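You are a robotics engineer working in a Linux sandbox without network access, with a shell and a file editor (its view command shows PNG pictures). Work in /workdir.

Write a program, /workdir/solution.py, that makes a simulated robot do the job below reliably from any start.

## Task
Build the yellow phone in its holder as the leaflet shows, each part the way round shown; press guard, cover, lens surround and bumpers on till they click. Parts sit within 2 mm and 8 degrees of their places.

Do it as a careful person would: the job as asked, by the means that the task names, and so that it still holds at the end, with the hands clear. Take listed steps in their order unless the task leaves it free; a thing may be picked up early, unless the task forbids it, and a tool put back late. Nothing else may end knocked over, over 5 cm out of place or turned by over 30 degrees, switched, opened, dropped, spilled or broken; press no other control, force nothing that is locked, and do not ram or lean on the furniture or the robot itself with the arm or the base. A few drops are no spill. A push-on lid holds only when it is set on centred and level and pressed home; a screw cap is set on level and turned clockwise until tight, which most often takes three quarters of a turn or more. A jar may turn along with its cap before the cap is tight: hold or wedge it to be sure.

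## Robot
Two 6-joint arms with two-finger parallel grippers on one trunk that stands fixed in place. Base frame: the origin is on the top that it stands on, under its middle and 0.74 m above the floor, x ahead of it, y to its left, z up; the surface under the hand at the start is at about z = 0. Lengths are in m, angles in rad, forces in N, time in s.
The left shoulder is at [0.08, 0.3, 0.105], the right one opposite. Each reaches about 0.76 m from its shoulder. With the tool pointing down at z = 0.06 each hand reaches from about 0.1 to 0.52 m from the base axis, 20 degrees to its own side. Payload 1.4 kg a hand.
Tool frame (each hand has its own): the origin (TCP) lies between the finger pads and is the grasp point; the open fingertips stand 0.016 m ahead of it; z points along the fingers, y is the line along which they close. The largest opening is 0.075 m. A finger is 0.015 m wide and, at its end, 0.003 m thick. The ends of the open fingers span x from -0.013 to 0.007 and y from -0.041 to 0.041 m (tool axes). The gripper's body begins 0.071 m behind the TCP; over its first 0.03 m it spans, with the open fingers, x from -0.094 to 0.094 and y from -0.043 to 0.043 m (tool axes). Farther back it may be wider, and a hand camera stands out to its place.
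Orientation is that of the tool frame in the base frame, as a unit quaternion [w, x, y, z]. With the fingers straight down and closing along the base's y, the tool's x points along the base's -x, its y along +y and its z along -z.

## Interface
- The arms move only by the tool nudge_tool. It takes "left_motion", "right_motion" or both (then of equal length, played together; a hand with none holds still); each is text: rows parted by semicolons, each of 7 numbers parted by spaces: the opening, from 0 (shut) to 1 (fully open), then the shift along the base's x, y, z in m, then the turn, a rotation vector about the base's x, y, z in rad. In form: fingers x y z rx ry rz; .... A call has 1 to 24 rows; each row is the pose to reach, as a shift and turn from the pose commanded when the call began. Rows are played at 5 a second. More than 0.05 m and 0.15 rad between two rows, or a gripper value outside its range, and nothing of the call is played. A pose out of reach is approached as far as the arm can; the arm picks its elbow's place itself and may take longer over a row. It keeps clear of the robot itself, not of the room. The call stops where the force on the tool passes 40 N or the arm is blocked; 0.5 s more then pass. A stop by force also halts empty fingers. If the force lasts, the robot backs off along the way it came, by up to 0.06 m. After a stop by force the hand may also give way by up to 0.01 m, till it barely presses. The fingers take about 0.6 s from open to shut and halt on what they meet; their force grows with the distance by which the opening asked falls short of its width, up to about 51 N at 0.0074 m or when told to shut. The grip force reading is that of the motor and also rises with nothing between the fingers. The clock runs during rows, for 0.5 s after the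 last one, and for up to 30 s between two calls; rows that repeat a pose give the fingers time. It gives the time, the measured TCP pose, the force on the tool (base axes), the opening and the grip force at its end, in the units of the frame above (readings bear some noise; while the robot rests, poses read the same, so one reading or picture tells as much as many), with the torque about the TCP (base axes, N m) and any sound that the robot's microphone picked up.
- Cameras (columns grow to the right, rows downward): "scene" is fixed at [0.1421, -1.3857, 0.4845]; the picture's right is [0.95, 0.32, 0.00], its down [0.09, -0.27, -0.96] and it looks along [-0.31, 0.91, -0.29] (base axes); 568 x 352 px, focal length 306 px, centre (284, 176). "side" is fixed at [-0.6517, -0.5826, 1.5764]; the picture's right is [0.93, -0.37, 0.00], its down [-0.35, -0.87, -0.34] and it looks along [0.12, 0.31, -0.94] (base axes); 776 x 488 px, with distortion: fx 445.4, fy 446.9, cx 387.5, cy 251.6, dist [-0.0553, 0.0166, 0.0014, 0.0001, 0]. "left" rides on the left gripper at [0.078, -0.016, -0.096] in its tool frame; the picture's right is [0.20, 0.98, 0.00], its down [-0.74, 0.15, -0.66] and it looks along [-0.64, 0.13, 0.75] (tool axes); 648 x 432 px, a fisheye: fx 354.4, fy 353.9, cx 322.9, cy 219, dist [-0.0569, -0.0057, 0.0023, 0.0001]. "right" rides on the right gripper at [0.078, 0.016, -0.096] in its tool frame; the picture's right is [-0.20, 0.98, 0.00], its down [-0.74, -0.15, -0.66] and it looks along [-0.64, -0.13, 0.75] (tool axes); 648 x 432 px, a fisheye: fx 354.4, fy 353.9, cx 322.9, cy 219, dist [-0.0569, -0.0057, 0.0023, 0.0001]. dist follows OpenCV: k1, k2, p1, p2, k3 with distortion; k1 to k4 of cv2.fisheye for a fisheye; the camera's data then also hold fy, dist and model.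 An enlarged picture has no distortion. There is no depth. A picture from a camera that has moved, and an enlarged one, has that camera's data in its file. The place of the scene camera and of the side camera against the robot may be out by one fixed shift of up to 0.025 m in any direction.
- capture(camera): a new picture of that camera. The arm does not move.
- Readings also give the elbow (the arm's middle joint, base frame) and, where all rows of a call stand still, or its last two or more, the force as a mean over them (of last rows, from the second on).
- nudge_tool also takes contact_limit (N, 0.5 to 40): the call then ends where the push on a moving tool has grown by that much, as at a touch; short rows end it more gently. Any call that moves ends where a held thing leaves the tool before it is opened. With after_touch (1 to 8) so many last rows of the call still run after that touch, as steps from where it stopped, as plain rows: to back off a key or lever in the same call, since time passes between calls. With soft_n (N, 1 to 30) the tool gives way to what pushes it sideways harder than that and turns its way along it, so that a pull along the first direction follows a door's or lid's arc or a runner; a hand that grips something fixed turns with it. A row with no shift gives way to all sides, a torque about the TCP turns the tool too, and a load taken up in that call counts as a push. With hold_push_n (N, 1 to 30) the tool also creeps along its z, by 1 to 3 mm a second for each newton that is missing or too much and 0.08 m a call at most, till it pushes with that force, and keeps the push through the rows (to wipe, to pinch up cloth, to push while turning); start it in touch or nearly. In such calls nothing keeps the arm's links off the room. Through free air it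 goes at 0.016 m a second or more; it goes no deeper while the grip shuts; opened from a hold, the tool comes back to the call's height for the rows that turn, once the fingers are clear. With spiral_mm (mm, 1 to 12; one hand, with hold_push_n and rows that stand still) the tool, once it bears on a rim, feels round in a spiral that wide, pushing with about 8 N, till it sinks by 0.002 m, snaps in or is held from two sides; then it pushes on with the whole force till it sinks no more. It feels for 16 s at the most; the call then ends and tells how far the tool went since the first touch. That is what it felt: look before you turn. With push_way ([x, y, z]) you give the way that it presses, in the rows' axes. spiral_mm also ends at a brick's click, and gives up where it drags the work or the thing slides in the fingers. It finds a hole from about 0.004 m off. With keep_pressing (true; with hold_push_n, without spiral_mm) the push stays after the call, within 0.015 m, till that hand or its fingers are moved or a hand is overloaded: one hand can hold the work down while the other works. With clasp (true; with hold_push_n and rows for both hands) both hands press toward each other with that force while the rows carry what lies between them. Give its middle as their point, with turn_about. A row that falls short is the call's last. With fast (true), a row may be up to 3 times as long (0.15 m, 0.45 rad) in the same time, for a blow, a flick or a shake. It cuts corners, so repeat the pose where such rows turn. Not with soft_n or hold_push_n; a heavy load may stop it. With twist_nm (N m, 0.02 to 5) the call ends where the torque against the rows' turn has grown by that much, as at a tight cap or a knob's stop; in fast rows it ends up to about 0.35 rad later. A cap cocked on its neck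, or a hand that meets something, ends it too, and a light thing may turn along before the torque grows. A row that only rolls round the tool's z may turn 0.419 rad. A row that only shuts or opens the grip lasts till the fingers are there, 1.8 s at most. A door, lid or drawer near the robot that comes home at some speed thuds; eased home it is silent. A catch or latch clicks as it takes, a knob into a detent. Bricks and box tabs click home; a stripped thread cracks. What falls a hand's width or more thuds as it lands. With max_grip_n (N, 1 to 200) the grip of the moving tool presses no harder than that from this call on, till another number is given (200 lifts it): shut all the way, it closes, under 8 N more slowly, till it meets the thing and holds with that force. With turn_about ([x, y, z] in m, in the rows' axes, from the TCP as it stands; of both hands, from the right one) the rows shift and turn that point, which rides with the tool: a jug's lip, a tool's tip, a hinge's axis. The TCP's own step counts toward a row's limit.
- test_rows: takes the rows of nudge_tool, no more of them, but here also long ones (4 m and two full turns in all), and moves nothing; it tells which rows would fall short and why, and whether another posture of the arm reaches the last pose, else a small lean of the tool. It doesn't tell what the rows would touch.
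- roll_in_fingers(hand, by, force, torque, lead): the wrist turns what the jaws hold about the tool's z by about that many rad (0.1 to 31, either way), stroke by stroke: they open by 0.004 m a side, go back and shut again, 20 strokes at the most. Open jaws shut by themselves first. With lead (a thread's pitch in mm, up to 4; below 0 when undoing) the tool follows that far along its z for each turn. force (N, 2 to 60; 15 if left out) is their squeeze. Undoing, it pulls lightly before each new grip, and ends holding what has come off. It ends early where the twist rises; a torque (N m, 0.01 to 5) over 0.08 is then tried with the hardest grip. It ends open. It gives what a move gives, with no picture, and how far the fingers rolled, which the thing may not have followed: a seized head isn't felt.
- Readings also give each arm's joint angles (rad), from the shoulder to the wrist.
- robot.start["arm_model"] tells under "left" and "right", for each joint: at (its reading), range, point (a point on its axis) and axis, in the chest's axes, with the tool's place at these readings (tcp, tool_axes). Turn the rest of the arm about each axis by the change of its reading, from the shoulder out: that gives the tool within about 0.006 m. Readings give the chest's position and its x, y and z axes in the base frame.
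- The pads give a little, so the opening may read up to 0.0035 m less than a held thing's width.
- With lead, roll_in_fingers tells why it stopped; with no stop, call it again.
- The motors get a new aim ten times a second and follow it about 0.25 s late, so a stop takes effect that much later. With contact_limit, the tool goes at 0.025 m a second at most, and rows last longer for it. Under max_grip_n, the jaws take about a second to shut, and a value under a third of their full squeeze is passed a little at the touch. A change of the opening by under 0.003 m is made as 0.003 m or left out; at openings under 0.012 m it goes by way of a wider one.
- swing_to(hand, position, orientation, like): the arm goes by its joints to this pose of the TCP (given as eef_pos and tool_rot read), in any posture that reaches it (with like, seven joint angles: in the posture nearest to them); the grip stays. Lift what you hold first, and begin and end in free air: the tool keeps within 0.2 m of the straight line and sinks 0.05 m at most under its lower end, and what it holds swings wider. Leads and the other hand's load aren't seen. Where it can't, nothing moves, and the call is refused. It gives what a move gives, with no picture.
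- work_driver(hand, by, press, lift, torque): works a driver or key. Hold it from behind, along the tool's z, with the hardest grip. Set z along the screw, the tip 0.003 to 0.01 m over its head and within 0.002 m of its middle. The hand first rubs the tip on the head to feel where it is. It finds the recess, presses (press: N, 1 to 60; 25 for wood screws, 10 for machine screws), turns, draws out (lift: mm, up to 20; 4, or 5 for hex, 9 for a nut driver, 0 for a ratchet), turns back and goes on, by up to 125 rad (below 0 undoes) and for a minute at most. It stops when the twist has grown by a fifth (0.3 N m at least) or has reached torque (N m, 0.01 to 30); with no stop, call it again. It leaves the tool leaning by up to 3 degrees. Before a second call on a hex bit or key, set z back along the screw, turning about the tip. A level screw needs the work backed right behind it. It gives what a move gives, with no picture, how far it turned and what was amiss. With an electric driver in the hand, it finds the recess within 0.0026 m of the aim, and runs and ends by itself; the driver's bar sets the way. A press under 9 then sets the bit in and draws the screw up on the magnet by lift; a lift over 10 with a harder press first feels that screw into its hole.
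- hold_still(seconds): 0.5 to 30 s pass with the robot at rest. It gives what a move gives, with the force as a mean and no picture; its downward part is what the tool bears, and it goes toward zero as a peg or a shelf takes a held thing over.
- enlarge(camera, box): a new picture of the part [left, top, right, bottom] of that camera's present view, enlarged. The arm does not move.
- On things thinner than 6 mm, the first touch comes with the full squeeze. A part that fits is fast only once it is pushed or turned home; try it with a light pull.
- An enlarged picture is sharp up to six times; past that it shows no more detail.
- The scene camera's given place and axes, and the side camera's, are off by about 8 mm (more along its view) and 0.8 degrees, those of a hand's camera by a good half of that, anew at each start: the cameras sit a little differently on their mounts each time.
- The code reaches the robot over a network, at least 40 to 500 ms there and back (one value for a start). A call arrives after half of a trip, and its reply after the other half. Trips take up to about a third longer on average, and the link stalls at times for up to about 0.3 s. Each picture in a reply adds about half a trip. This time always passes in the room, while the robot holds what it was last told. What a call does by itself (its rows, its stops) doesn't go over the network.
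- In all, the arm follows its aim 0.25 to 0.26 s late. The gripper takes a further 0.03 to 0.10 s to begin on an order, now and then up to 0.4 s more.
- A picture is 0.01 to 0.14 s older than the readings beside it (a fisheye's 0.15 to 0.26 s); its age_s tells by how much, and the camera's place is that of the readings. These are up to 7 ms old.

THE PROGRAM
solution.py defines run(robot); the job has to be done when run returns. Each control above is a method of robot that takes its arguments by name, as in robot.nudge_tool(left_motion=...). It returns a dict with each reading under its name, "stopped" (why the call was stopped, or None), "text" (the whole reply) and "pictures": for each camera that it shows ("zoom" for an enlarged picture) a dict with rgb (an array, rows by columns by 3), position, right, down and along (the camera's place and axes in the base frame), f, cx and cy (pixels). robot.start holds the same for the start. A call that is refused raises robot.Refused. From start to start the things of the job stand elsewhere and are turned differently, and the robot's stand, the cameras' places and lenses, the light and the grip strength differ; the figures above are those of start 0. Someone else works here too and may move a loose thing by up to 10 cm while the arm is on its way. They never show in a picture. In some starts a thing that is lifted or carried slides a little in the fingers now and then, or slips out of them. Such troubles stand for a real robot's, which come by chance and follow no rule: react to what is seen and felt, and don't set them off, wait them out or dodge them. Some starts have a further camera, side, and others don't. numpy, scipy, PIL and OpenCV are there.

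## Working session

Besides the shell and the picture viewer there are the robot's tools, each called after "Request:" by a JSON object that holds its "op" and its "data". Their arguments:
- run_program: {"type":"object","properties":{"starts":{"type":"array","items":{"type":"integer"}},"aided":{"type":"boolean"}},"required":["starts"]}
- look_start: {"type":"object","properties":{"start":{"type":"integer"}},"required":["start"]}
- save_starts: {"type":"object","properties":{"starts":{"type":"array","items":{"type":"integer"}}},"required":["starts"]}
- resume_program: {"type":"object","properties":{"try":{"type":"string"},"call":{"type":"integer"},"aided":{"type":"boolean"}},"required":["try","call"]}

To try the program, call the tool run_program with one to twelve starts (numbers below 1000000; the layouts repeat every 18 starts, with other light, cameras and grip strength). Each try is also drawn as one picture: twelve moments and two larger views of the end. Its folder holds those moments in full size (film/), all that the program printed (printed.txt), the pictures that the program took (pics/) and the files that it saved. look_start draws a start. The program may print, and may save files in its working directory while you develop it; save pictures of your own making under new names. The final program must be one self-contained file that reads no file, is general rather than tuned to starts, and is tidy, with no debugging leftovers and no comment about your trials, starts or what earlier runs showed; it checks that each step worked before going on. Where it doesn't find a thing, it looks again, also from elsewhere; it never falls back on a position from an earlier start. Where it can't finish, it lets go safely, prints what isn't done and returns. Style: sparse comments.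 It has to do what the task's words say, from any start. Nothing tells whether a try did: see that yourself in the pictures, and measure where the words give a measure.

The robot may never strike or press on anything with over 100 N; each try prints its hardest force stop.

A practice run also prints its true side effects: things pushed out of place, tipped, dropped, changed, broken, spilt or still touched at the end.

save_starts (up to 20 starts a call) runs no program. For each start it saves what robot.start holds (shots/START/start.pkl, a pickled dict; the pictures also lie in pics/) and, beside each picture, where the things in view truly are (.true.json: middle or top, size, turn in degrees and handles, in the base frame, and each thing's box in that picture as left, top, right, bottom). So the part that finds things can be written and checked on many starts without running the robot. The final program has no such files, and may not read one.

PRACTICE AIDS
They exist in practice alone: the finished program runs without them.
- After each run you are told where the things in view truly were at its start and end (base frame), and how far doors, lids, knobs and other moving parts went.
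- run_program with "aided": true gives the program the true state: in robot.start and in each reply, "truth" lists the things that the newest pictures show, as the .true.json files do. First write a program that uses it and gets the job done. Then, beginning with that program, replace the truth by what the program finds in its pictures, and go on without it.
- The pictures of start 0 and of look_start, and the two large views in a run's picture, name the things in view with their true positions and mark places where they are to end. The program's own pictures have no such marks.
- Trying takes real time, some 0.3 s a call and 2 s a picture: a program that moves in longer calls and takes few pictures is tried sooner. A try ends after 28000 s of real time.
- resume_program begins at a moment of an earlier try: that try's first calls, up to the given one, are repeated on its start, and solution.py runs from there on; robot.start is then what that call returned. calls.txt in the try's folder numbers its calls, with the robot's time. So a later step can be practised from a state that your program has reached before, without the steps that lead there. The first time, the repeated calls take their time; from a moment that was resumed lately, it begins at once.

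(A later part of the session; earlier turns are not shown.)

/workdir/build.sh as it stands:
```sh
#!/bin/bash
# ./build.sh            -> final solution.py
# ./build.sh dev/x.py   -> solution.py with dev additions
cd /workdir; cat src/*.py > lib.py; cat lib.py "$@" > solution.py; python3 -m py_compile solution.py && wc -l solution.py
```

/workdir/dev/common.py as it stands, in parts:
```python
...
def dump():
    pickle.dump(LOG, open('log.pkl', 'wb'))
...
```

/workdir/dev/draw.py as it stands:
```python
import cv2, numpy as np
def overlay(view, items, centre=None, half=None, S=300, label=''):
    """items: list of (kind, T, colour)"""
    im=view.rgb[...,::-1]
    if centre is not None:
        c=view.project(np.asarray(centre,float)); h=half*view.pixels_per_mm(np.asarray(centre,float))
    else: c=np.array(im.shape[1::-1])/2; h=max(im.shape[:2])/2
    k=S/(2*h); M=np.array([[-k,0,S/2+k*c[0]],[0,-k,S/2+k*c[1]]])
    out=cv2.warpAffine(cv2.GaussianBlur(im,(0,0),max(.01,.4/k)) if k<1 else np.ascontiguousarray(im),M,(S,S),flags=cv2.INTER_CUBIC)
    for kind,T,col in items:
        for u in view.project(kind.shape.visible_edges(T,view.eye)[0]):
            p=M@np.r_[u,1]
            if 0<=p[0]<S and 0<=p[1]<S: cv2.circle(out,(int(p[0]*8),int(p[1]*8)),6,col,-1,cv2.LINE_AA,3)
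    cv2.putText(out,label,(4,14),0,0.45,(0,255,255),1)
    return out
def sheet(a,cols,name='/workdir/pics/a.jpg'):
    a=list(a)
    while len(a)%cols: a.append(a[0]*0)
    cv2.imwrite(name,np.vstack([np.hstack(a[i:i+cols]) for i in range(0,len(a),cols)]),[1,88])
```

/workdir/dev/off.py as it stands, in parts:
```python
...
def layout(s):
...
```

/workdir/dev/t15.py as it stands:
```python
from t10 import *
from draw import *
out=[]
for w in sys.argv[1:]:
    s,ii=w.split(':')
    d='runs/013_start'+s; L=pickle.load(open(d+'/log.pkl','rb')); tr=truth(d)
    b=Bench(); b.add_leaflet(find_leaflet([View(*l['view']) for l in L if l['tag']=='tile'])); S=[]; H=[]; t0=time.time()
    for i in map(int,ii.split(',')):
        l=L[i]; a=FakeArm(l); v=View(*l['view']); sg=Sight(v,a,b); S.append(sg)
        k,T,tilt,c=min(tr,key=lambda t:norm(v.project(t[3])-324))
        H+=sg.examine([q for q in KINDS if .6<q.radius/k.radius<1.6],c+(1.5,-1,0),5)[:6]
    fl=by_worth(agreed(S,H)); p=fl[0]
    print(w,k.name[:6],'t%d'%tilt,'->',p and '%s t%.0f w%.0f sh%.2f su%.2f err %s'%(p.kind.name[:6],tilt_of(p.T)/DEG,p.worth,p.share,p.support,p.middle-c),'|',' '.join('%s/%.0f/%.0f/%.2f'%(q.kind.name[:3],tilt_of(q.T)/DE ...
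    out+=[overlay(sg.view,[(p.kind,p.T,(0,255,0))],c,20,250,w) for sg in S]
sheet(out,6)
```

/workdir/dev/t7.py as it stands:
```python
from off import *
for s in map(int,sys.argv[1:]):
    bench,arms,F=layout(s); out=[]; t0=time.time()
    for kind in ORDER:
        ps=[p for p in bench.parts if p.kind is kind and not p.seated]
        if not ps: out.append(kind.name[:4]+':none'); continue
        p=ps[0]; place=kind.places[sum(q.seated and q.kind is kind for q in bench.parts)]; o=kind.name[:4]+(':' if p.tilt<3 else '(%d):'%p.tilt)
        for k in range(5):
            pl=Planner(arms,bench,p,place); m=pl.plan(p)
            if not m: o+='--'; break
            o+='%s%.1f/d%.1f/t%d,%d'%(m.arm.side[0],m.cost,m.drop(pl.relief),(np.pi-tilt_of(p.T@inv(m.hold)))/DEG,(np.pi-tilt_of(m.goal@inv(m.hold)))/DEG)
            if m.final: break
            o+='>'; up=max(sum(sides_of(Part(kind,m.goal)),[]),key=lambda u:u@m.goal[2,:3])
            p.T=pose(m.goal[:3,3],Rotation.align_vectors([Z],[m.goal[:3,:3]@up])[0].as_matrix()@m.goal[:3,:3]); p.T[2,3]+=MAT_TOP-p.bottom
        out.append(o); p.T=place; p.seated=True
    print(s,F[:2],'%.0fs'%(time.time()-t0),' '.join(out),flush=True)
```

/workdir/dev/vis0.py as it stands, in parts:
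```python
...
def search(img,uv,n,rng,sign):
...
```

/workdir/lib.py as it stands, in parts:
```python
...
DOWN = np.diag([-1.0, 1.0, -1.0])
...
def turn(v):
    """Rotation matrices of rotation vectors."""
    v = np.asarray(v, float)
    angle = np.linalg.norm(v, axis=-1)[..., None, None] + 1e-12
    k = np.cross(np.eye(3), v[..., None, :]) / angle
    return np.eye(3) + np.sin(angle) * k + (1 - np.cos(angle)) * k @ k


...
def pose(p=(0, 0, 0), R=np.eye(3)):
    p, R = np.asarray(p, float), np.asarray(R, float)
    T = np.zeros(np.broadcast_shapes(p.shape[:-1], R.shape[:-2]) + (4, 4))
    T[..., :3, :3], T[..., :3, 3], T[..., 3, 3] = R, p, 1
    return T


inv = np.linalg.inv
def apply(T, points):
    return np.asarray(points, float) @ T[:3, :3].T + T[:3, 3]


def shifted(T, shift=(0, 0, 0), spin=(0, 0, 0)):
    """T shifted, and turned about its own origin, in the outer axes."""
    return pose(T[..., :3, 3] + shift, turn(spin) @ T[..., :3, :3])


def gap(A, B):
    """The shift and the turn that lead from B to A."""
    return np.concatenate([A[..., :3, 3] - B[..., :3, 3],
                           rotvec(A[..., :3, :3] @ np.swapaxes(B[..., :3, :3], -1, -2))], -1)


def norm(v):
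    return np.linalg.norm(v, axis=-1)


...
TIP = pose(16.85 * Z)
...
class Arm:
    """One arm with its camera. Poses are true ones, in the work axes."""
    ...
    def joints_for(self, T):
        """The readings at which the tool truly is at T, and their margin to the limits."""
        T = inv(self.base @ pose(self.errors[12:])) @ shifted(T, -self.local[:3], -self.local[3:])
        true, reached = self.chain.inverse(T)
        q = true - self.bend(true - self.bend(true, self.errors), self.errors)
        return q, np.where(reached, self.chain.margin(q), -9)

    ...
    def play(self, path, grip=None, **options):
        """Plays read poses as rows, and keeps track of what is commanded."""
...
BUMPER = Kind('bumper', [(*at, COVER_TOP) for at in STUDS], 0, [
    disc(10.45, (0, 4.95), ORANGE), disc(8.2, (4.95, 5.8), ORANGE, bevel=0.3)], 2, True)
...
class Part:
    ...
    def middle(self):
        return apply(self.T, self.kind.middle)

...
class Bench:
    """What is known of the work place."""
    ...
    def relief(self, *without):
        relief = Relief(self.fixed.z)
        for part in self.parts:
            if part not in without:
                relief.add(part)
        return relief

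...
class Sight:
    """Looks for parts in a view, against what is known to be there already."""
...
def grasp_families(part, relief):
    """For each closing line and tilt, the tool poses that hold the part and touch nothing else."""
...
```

```bash
cd /workdir && cat > dev/t17.py <<'E'
from off import *
for s in (6,16,12,14,15):
    bench,arms,F=layout(s)
    print(s,F[:2],[(p.middle[:2]+F[:2]).round().tolist() for p in bench.parts if p.kind is BUMPER])
for s in (6,16):
    bench,arms,F=layout(s)
    for p in bench.parts:
        if p.kind is BUMPER and p.middle[0]+F[0]<200:
            fam=list(grasp_families(p,bench.relief(p))); first=np.array([f[0][0] for f in fam])
            print(s,p.middle+F,len(fam),[np.sort(a.joints_for(first)[1])[-3:] for a in arms])
E
python3 dev/t17.py; python3 - <<'E'
import pickle,numpy as np
np.set_printoptions(precision=3,suppress=True)
m=pickle.load(open('/workdir/shots/1/start.pkl','rb'))['arm_model']['left']
for k in ('at','range','point','axis','tcp'): print(k,np.array(m[k]).tolist())
E
```

```text
6 [370. -10.] [[250.0, -250.0], [277.0, 34.0], [207.0, -178.0], [149.0, -238.0]]
16 [ 370. -110.] [[235.0, -261.0], [261.0, -234.0], [127.0, 72.0], [138.0, -241.0]]
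12 [370.  40.] [[269.0, 225.0], [275.0, -238.0], [211.0, -249.0], [204.0, -90.0]]
14 [320. -10.] [[268.0, 99.0], [248.0, -281.0], [269.0, -315.0], [185.0, -132.0]]
15 [370.  90.] [[293.0, 102.0], [321.0, -36.0], [321.0, -190.0], [224.0, -203.0]]
6 [ 149.  -238.     2.9] 132 [array([-0.27, -0.26, -0.26]), array([-0.02, -0.01, -0.01])]
16 [127.   72.    2.9] 132 [array([0.13, 0.13, 0.13]), array([0.12, 0.12, 0.12])]
16 [ 138.  -241.     2.9] 130 [array([-0.27, -0.27, -0.27]), array([-0.07, -0.07, -0.06])]
at [0.00593, 0.44907, 0.0, 1.34931, 1.3734, 1.56765, 0.00716]
range [[-2.58309, 3.01942], [-1.53589, 2.05949], [0.0, 0.0], [0.03491, 3.05433], [-1.53589, 1.53589], [0.03491, 3.10669], [-2.05949, 2.05949]]
point [[0.06, 0.3, -0.0409], [0.08, 0.2999, 0.0], [0.08, 0.2999, 0.0], [0.1946, 0.2992, 0.2379], [0.4468, 0.2977, 0.241], [0.4841, 0.2975, 0.1659], [0.4435, 0.2976, 0.1318]]
axis [[0.0, 0.0, -1.0], [0.006, 1.0, 0.0], [0.0, 0.0, 0.0], [0.006, 1.0, 0.0], [0.006, 1.0, 0.0], [0.9995, -0.006, -0.0302], [0.0302, 0.003, 0.9995]]
tcp [0.3956, 0.2971, 0.0022]
```

```bash
cd /workdir
cat > dev/e11.py <<'E'
def run(robot):
    b = Bench(); L, R = [Arm(robot, s, b.fixed) for s in ('left', 'right')]
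    out = []
    def test(a, T):
        s = gap(T @ inv(TIP), a.aim @ inv(TIP)) / [1000, 1000, 1000, 1, 1, 1]
        up = s + (0, 0, .05, 0, 0, 0)
        r = robot.test_rows(**{a.side + '_motion': ';'.join('0.3 ' + ' '.join('%.5f' % v for v in k) for k in (up, s))})
        out.append((a.side, T, r['text']))
        return r['text']
    def go(a, T):
        n = 12; st = gap(T, a.aim); a.play([shifted(a.aim, *(st * k / n).reshape(2, 3)) for k in range(1, n + 1)])
    def at(a, p, lean, roll, side=0):
        w = np.array(p) - a.chain.points[0]
        return pose(p, turn(Z * np.arctan2(w[1], w[0])) @ turn(-Y * lean) @ turn(X * side) @ turn(Z * roll) @ DOWN)
    go(L, pose((240, 420, 150), turn(Z * .6) @ DOWN))
    first = True
    for roll in (0, 1.57, -1.57, 1.9):
        go(R, at(R, (250, -200, 80), 0, roll * .5)); go(R, at(R, (250, -200, 80), 0, roll))
        for r in (70, 85, 100, 115):
            for lean in (0.3, 0, -0.3, -0.6):
                t = test(R, at(R, (60 + r * .8, -300 + r * .6, 2), lean, roll))
                if first: print(t); first = False
        go(R, at(R, (250, -200, 80), 0, roll * .5)); go(R, at(R, (250, -200, 80), 0, 0))
    for parkpose in ((240, -420, 150, -.6), (80, -520, 150, -1.45)):
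        go(R, pose((240, -420, 150), turn(Z * -.6) @ DOWN)); go(R, pose(parkpose[:3], turn(Z * parkpose[3]) @ DOWN))
        go(L, pose((300, 150, 120), turn(Z * -.5) @ DOWN))
        for roll in (0, 1.57, -1.57):
            go(L, at(L, (250, -100, 80), .2, roll * .5)); go(L, at(L, (250, -100, 80), .2, roll))
            for p in ((138, -241, 2), (149, -238, 2), (170, -200, 2), (100, -190, 2)):
                for lean in (.35, .6):
                    test(L, at(L, p, lean, roll))
            go(L, at(L, (250, -100, 80), .2, roll * .5)); go(L, at(L, (250, -100, 80), .2, 0))
        go(L, pose((300, 150, 120), turn(Z * -.5) @ DOWN))
    pickle.dump(out, open('out.pkl', 'wb'))
E
./build.sh dev/common.py dev/e11.py
```

```text
1535 solution.py
```

Request:
{"op": "run_program", "data": {"starts": [16]}}

```text
start 16: the program ran to its end; ended at 195 s after 161 calls; force stops 0; side effects: none; picture: runs/017_start16/film.png
truly, at the start (base frame, m): large camera module middle [0.544, -0.142, 0.01], turned -59.0 degrees; blue camera module middle [0.562, -0.109, 0.004], turned 168.0 degrees; selfie camera module middle [0.514, 0.109, 0.012], turned 18.0 degrees; vibration motor middle [0.296, -0.212, 0.012], turned -147.0 degrees; black loudspeaker middle [0.414, -0.301, 0.013], turned 48.0 degrees; green port board middle [0.365, -0.28, 0.018], turned -90.0 degrees; green logic board middle [0.45, 0.025, 0.018], turned -90.0 degrees; orange-banded battery middle [0.496, -0.272, 0.013], turned 180.0 degrees; white board guard middle [0.45, 0.095, 0.018], turned -90.0 degrees; ribbed back cover middle [0.48, -0.11, 0.019], turned -90.0 degrees; silver lens surround middle [0.465, -0.325, 0.018], turned -90.0 degrees; orange corner bumper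 middle [0.235, -0.261, 0.012], turned -32.0 degrees; orange corner bumper middle [0.261, -0.234, 0.012], turned -132.0 degrees; purple screen cloth middle [0.467, 0.358, 0.014], its own corners [[0.36, 0.402, 0.009], [0.376, 0.379, 0.001], [0.546, 0.334, 0.001], [0.541, 0.44, 0.001]], 36% lying open; yellow phone frame middle [0.37, -0.11, 0.016], turned -90.0 degrees; blue work board middle [0.38, -0.11, 0.009], turned -90.0 degrees
truly, at the end (base frame, m): large camera module middle [0.544, -0.142, 0.01], turned -59.0 degrees; blue camera module middle [0.562, -0.109, 0.004], turned 168.0 degrees; selfie camera module middle [0.514, 0.109, 0.012], turned 18.0 degrees; black loudspeaker middle [0.414, -0.301, 0.013], turned 48.0 degrees; green port board middle [0.365, -0.28, 0.018], turned -90.0 degrees; green logic board middle [0.45, 0.025, 0.018], turned -90.0 degrees; orange-banded battery middle [0.496, -0.272, 0.013], turned 180.0 degrees; white board guard middle [0.45, 0.095, 0.018], turned -90.0 degrees; ribbed back cover middle [0.48, -0.11, 0.019], turned -90.0 degrees; yellow phone frame middle [0.37, -0.11, 0.016], turned -90.0 degrees; blue work board middle [0.38, -0.11, 0.009], turned -90.0 degrees; purple screen cloth middle [0.467, 0.358, 0.014], its own corners [[0.36, 0.402, 0.009], [0.376, 0.379, 0.001], [0.546, 0.334, 0.001], [0.541, 0.44, 0.001]], 36% lying open; yellow polishing cloth middle [0.458, -0.539, 0.016], its own corners [[0.453, -0.542, 0.001], [0.412, -0.631, 0.002], [0.473, -0.647, 0.009], [0.538, -0.422, 0.003]], 36% lying open; blue pressure bar middle [0.355, -0.628, -0.151], turned -90.0 degrees; phone building leaflet middle [0.672, -0.109, 0.133], turned -91.0 degrees
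right hand would fall short: row 1, 2 (row 1: the arm would meet the robot's body; short by 0.084 m and 0.192 rad; no clear posture reaches the last pose from here)
```

```bash
cd /workdir && python3 - <<'E'
import pickle,re,sys; sys.path.insert(0,'.')
from lib import *
o=pickle.load(open('runs/017_start16/out.pkl','rb'))
def c(t):
    if 'fall short' not in t: return 'ok'
    m=re.search(r'short by ([\d.]+) m',t); rows=re.search(r'row ([\d, ]+)',t).group(1).replace(' ','').replace(',','')
    return ('B' if 'body' in t else 'O' if 'other' in t else 'L')+rows+':'+str(int(float(m.group(1))*1000) if m else '?')
print(set(re.sub(r'[\d.]+','#',t)[:230] for _,_,t in o))
i=0
for roll in (0,1.57,-1.57,1.9):
    for r in (70,85,100,115):
        print('R roll',roll,'r',r,'leans .3 0 -.3 -.6:',[c(o[i+k][2]) for k in range(4)]); i+=4
for pk in (0,1):
    for roll in (0,1.57,-1.57):
        print('L park',pk,'roll',roll,[c(o[i+k][2]) for k in range(8)]); i+=8
E
```

```text
{'every row is in reach', 'left hand would fall short: row # (row #: the arm would meet the other arm; short by # m and # rad; no clear posture reaches the last pose from here; it does with the tool turned by [-#, #, -#] rad about the base axes)', "left hand would fall short: row #, # (row #: the arm can't take that pose from this posture; short by # m and # rad; no clear posture reaches the last pose from here; it does with the tool turned by [-#, #, -#] rad about the base ", "right hand would fall short: row # (row #: the arm would meet the robot's body; short by # m and # rad; no clear posture reaches the last pose from here; it does with the tool turned by [-#, #, #] rad about the base axes)", "right hand would fall short: row #, # (row #: the arm would meet the robot's body; short by # m and # rad; no clear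 posture reaches the last pose from here; it does with the tool turned by [-#, #, #] rad about the base axes)", "right hand would fall short: row # (row #: the arm would meet the robot's body; short by # m and # rad; no clear posture reaches the last pose from here; it does with the tool turned by [-#, -#, #] rad about the base axes)", "left hand would fall short: row # (row #: the arm would meet the robot's body; short by # m and # rad; no clear posture reaches the last pose from here)", 'left hand would fall short: row # (row #: the arm would meet the other arm; short by # m and # rad; no clear posture reaches the last pose from here; it does with the tool turned by [-#, -#, #] rad about the base axes)', "left hand would fall short: row #, # (row #: the arm would meet the robot's body; short by # m and # rad; no clear posture reaches the last pose from here)", "left hand would fall short: row # (row #: the arm would meet the robot's body; short by # m and # rad; no clear posture reaches the last pose from here; it does with the tool turned by [-#, #, -#] rad about the base axes)", 'left hand would fall short: row #, # (row #: the arm would meet the other arm; short by # m and # rad; no clear posture reaches the last pose from here; it does with the tool turned by [-#, #, -#] rad about the base axes)', "right hand would fall short: row # (row #: the arm would meet the robot's body; short by # m and # rad; another posture of the arm reaches the last pose)", "right hand would fall short: row #, # (row #: the arm would meet the robot's body; short by # m and # rad; no clear posture reaches the last pose from here)", "right hand would fall short: row #, # (row #: the arm would meet the robot's body; short by # m and # rad; no clear posture reaches the last pose from here; it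 does with the tool turned by [-#, -#, #] rad about the base axes)", "right hand would fall short: row #, # (row #: the arm would meet the robot's body; short by # m and # rad; no clear posture reaches the last pose from here; it does with the tool turned by [-#, #, -#] rad about the base axes)", 'left hand would fall short: row #, # (row #: the arm would meet the other arm; short by # m and # rad; no clear posture reaches the last pose from here)'}
R roll 0 r 70 leans .3 0 -.3 -.6: ['B12:84', 'B12:60', 'B12:34', 'B12:17']
R roll 0 r 85 leans .3 0 -.3 -.6: ['B12:72', 'B12:47', 'B12:17', 'B12:4']
R roll 0 r 100 leans .3 0 -.3 -.6: ['B12:60', 'B12:33', 'B2:44', 'ok']
R roll 0 r 115 leans .3 0 -.3 -.6: ['B12:49', 'B12:21', 'B2:22', 'ok']
R roll 1.57 r 70 leans .3 0 -.3 -.6: ['B12:69', 'B12:53', 'B12:38', 'B12:28']
R roll 1.57 r 85 leans .3 0 -.3 -.6: ['B12:55', 'B12:39', 'B12:21', 'B12:10']
R roll 1.57 r 100 leans .3 0 -.3 -.6: ['B12:44', 'B12:23', 'B12:4', 'B2:5']
R roll 1.57 r 115 leans .3 0 -.3 -.6: ['B12:32', 'B12:9', 'B2:13', 'ok']
R roll -1.57 r 70 leans .3 0 -.3 -.6: ['B12:70', 'B12:53', 'B12:38', 'B12:29']
R roll -1.57 r 85 leans .3 0 -.3 -.6: ['B12:57', 'B12:40', 'B12:22', 'B1:11']
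R roll -1.57 r 100 leans .3 0 -.3 -.6: ['B12:45', 'B12:26', 'B12:5', 'ok']
R roll -1.57 r 115 leans .3 0 -.3 -.6: ['B12:32', 'B12:11', 'ok', 'ok']
R roll 1.9 r 70 leans .3 0 -.3 -.6: ['B12:80', 'B12:63', 'B12:47', 'B12:31']
R roll 1.9 r 85 leans .3 0 -.3 -.6: ['B12:65', 'B12:49', 'B12:30', 'B12:14']
R roll 1.9 r 100 leans .3 0 -.3 -.6: ['B12:53', 'B12:34', 'B12:14', 'ok']
R roll 1.9 r 115 leans .3 0 -.3 -.6: ['B12:40', 'B12:20', 'ok', 'ok']
L park 0 roll 0 ['O12:36', 'B12:20', 'O12:23', 'O12:9', 'ok', 'ok', 'B12:21', 'B12:18']
L park 0 roll 1.57 ['ok', 'ok', 'ok', 'ok', 'ok', 'ok', 'B2:45', 'B2:37']
L park 0 roll -1.57 ['O12:36', 'O12:7', 'O12:30', 'O2:47', 'O2:10', 'ok', 'B2:45', 'B2:37']
L park 1 roll 0 ['B12:19', 'B12:14', 'L12:9', 'B2:46', 'ok', 'ok', 'B12:21', 'B12:18']
L park 1 roll 1.57 ['ok', 'ok', 'ok', 'ok', 'ok', 'ok', 'B2:45', 'B2:37']
L park 1 roll -1.57 ['O12:24', 'B2:6', 'O12:18', 'B2:6', 'ok', 'ok', 'B2:45', 'B2:37']
```

```bash
cd /workdir && python3 - <<'E'
import pickle,re,sys; sys.path.insert(0,'.')
from lib import *
np.set_printoptions(precision=0,suppress=True,linewidth=200)
o=pickle.load(open('runs/017_start16/out.pkl','rb'))
P=np.array([(0,0,0),(0,0,-62),(94,0,-105),(-94,0,-105)])
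for i,(side,T,t) in enumerate(o):
    if side=='left' and i<88:
        h=apply(T,P); print(T[:2,3], 'other',norm(h[:,:2]-(60,-300)),'x',h[:,0],'z',h[:,2],'ok' if 'short' not in t else t[t.index('row'):][:75])
E
```

```text
[ 138. -241.] other [ 98. 110. 192.  86.] x [138. 135. 120. 145.] z [  2.  60.  68. 133.] row 1, 2 (row 1: the arm would meet the other arm; short by 0.036 m and 0.0
[ 138. -241.] other [ 98. 119. 203.  90.] x [138. 133. 118. 141.] z [  2.  53.  36. 142.] row 1, 2 (row 1: the arm would meet the robot's body; short by 0.02 m and 0
[ 149. -238.] other [108. 119. 197.  98.] x [149. 146. 129. 158.] z [  2.  60.  68. 133.] row 1, 2 (row 1: the arm would meet the other arm; short by 0.023 m and 0.0
[ 149. -238.] other [108. 127. 208. 102.] x [149. 143. 127. 152.] z [  2.  53.  36. 142.] row 1, 2 (row 1: the arm would meet the other arm; short by 0.009 m and 0.0
[ 170. -200.] other [149. 160. 237. 131.] x [170. 165. 143. 181.] z [  2.  60.  68. 133.] ok
[ 170. -200.] other [149. 169. 247. 140.] x [170. 162. 141. 174.] z [  2.  53.  36. 142.] ok
[ 100. -190.] other [117. 137. 236.  73.] x [100.  98.  90. 104.] z [  2.  60.  68. 133.] row 1, 2 (row 1: the arm would meet the robot's body; short by 0.021 m and 
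[ 100. -190.] other [117. 150. 248. 101.] x [100.  97.  89. 101.] z [  2.  53.  36. 142.] row 1, 2 (row 1: the arm would meet the robot's body; short by 0.018 m and 
[ 138. -241.] other [ 98. 110.  84. 198.] x [138. 135.  40. 226.] z [  2.  60. 101. 101.] ok
[ 138. -241.] other [ 98. 119. 107. 209.] x [138. 133.  36. 223.] z [ 2. 53. 89. 89.] ok
[ 149. -238.] other [108. 119.  83. 209.] x [149. 146.  50. 236.] z [  2.  60. 101. 101.] ok
[ 149. -238.] other [108. 127. 106. 219.] x [149. 143.  47. 232.] z [ 2. 53. 89. 89.] ok
[ 170. -200.] other [149. 160. 116. 249.] x [170. 165.  70. 254.] z [  2.  60. 101. 101.] ok
[ 170. -200.] other [149. 169. 138. 260.] x [170. 162.  65. 249.] z [ 2. 53. 89. 89.] ok
[ 100. -190.] other [117. 137. 149. 202.] x [100.  98.   3. 191.] z [  2.  60. 101. 101.] row 2 (row 2: the arm would meet the robot's body; short by 0.045 m and 0.0
[ 100. -190.] other [117. 150. 172. 219.] x [100.  97.   1. 189.] z [ 2. 53. 89. 89.] row 2 (row 2: the arm would meet the robot's body; short by 0.037 m and 0.0
[ 138. -241.] other [ 98. 110. 198.  84.] x [138. 135. 226.  40.] z [  2.  60. 101. 101.] row 1, 2 (row 1: the arm would meet the other arm; short by 0.036 m and 0.0
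[ 138. -241.] other [ 98. 119. 209. 107.] x [138. 133. 223.  37.] z [ 2. 53. 89. 89.] row 1, 2 (row 1: the arm would meet the other arm; short by 0.007 m and 0.0
[ 149. -238.] other [108. 119. 209.  83.] x [149. 146. 236.  50.] z [  2.  60. 101. 101.] row 1, 2 (row 1: the arm would meet the other arm; short by 0.03 m and 0.05
[ 149. -238.] other [108. 127. 219. 106.] x [149. 143. 232.  47.] z [ 2. 53. 89. 89.] row 2 (row 2: the arm would meet the other arm; short by 0.047 m and 0.0 ra
[ 170. -200.] other [149. 160. 249. 115.] x [170. 165. 254.  70.] z [  2.  60. 101. 101.] row 2 (row 2: the arm would meet the other arm; short by 0.01 m and 0.0 rad
[ 170. -200.] other [149. 169. 260. 138.] x [170. 162. 249.  65.] z [ 2. 53. 89. 89.] ok
[ 100. -190.] other [117. 137. 202. 149.] x [100.  98. 191.   3.] z [  2.  60. 101. 101.] row 2 (row 2: the arm would meet the robot's body; short by 0.045 m and 0.0
[ 100. -190.] other [117. 150. 219. 172.] x [100.  97. 189.   1.] z [ 2. 53. 89. 89.] row 2 (row 2: the arm would meet the robot's body; short by 0.037 m and 0.0
```

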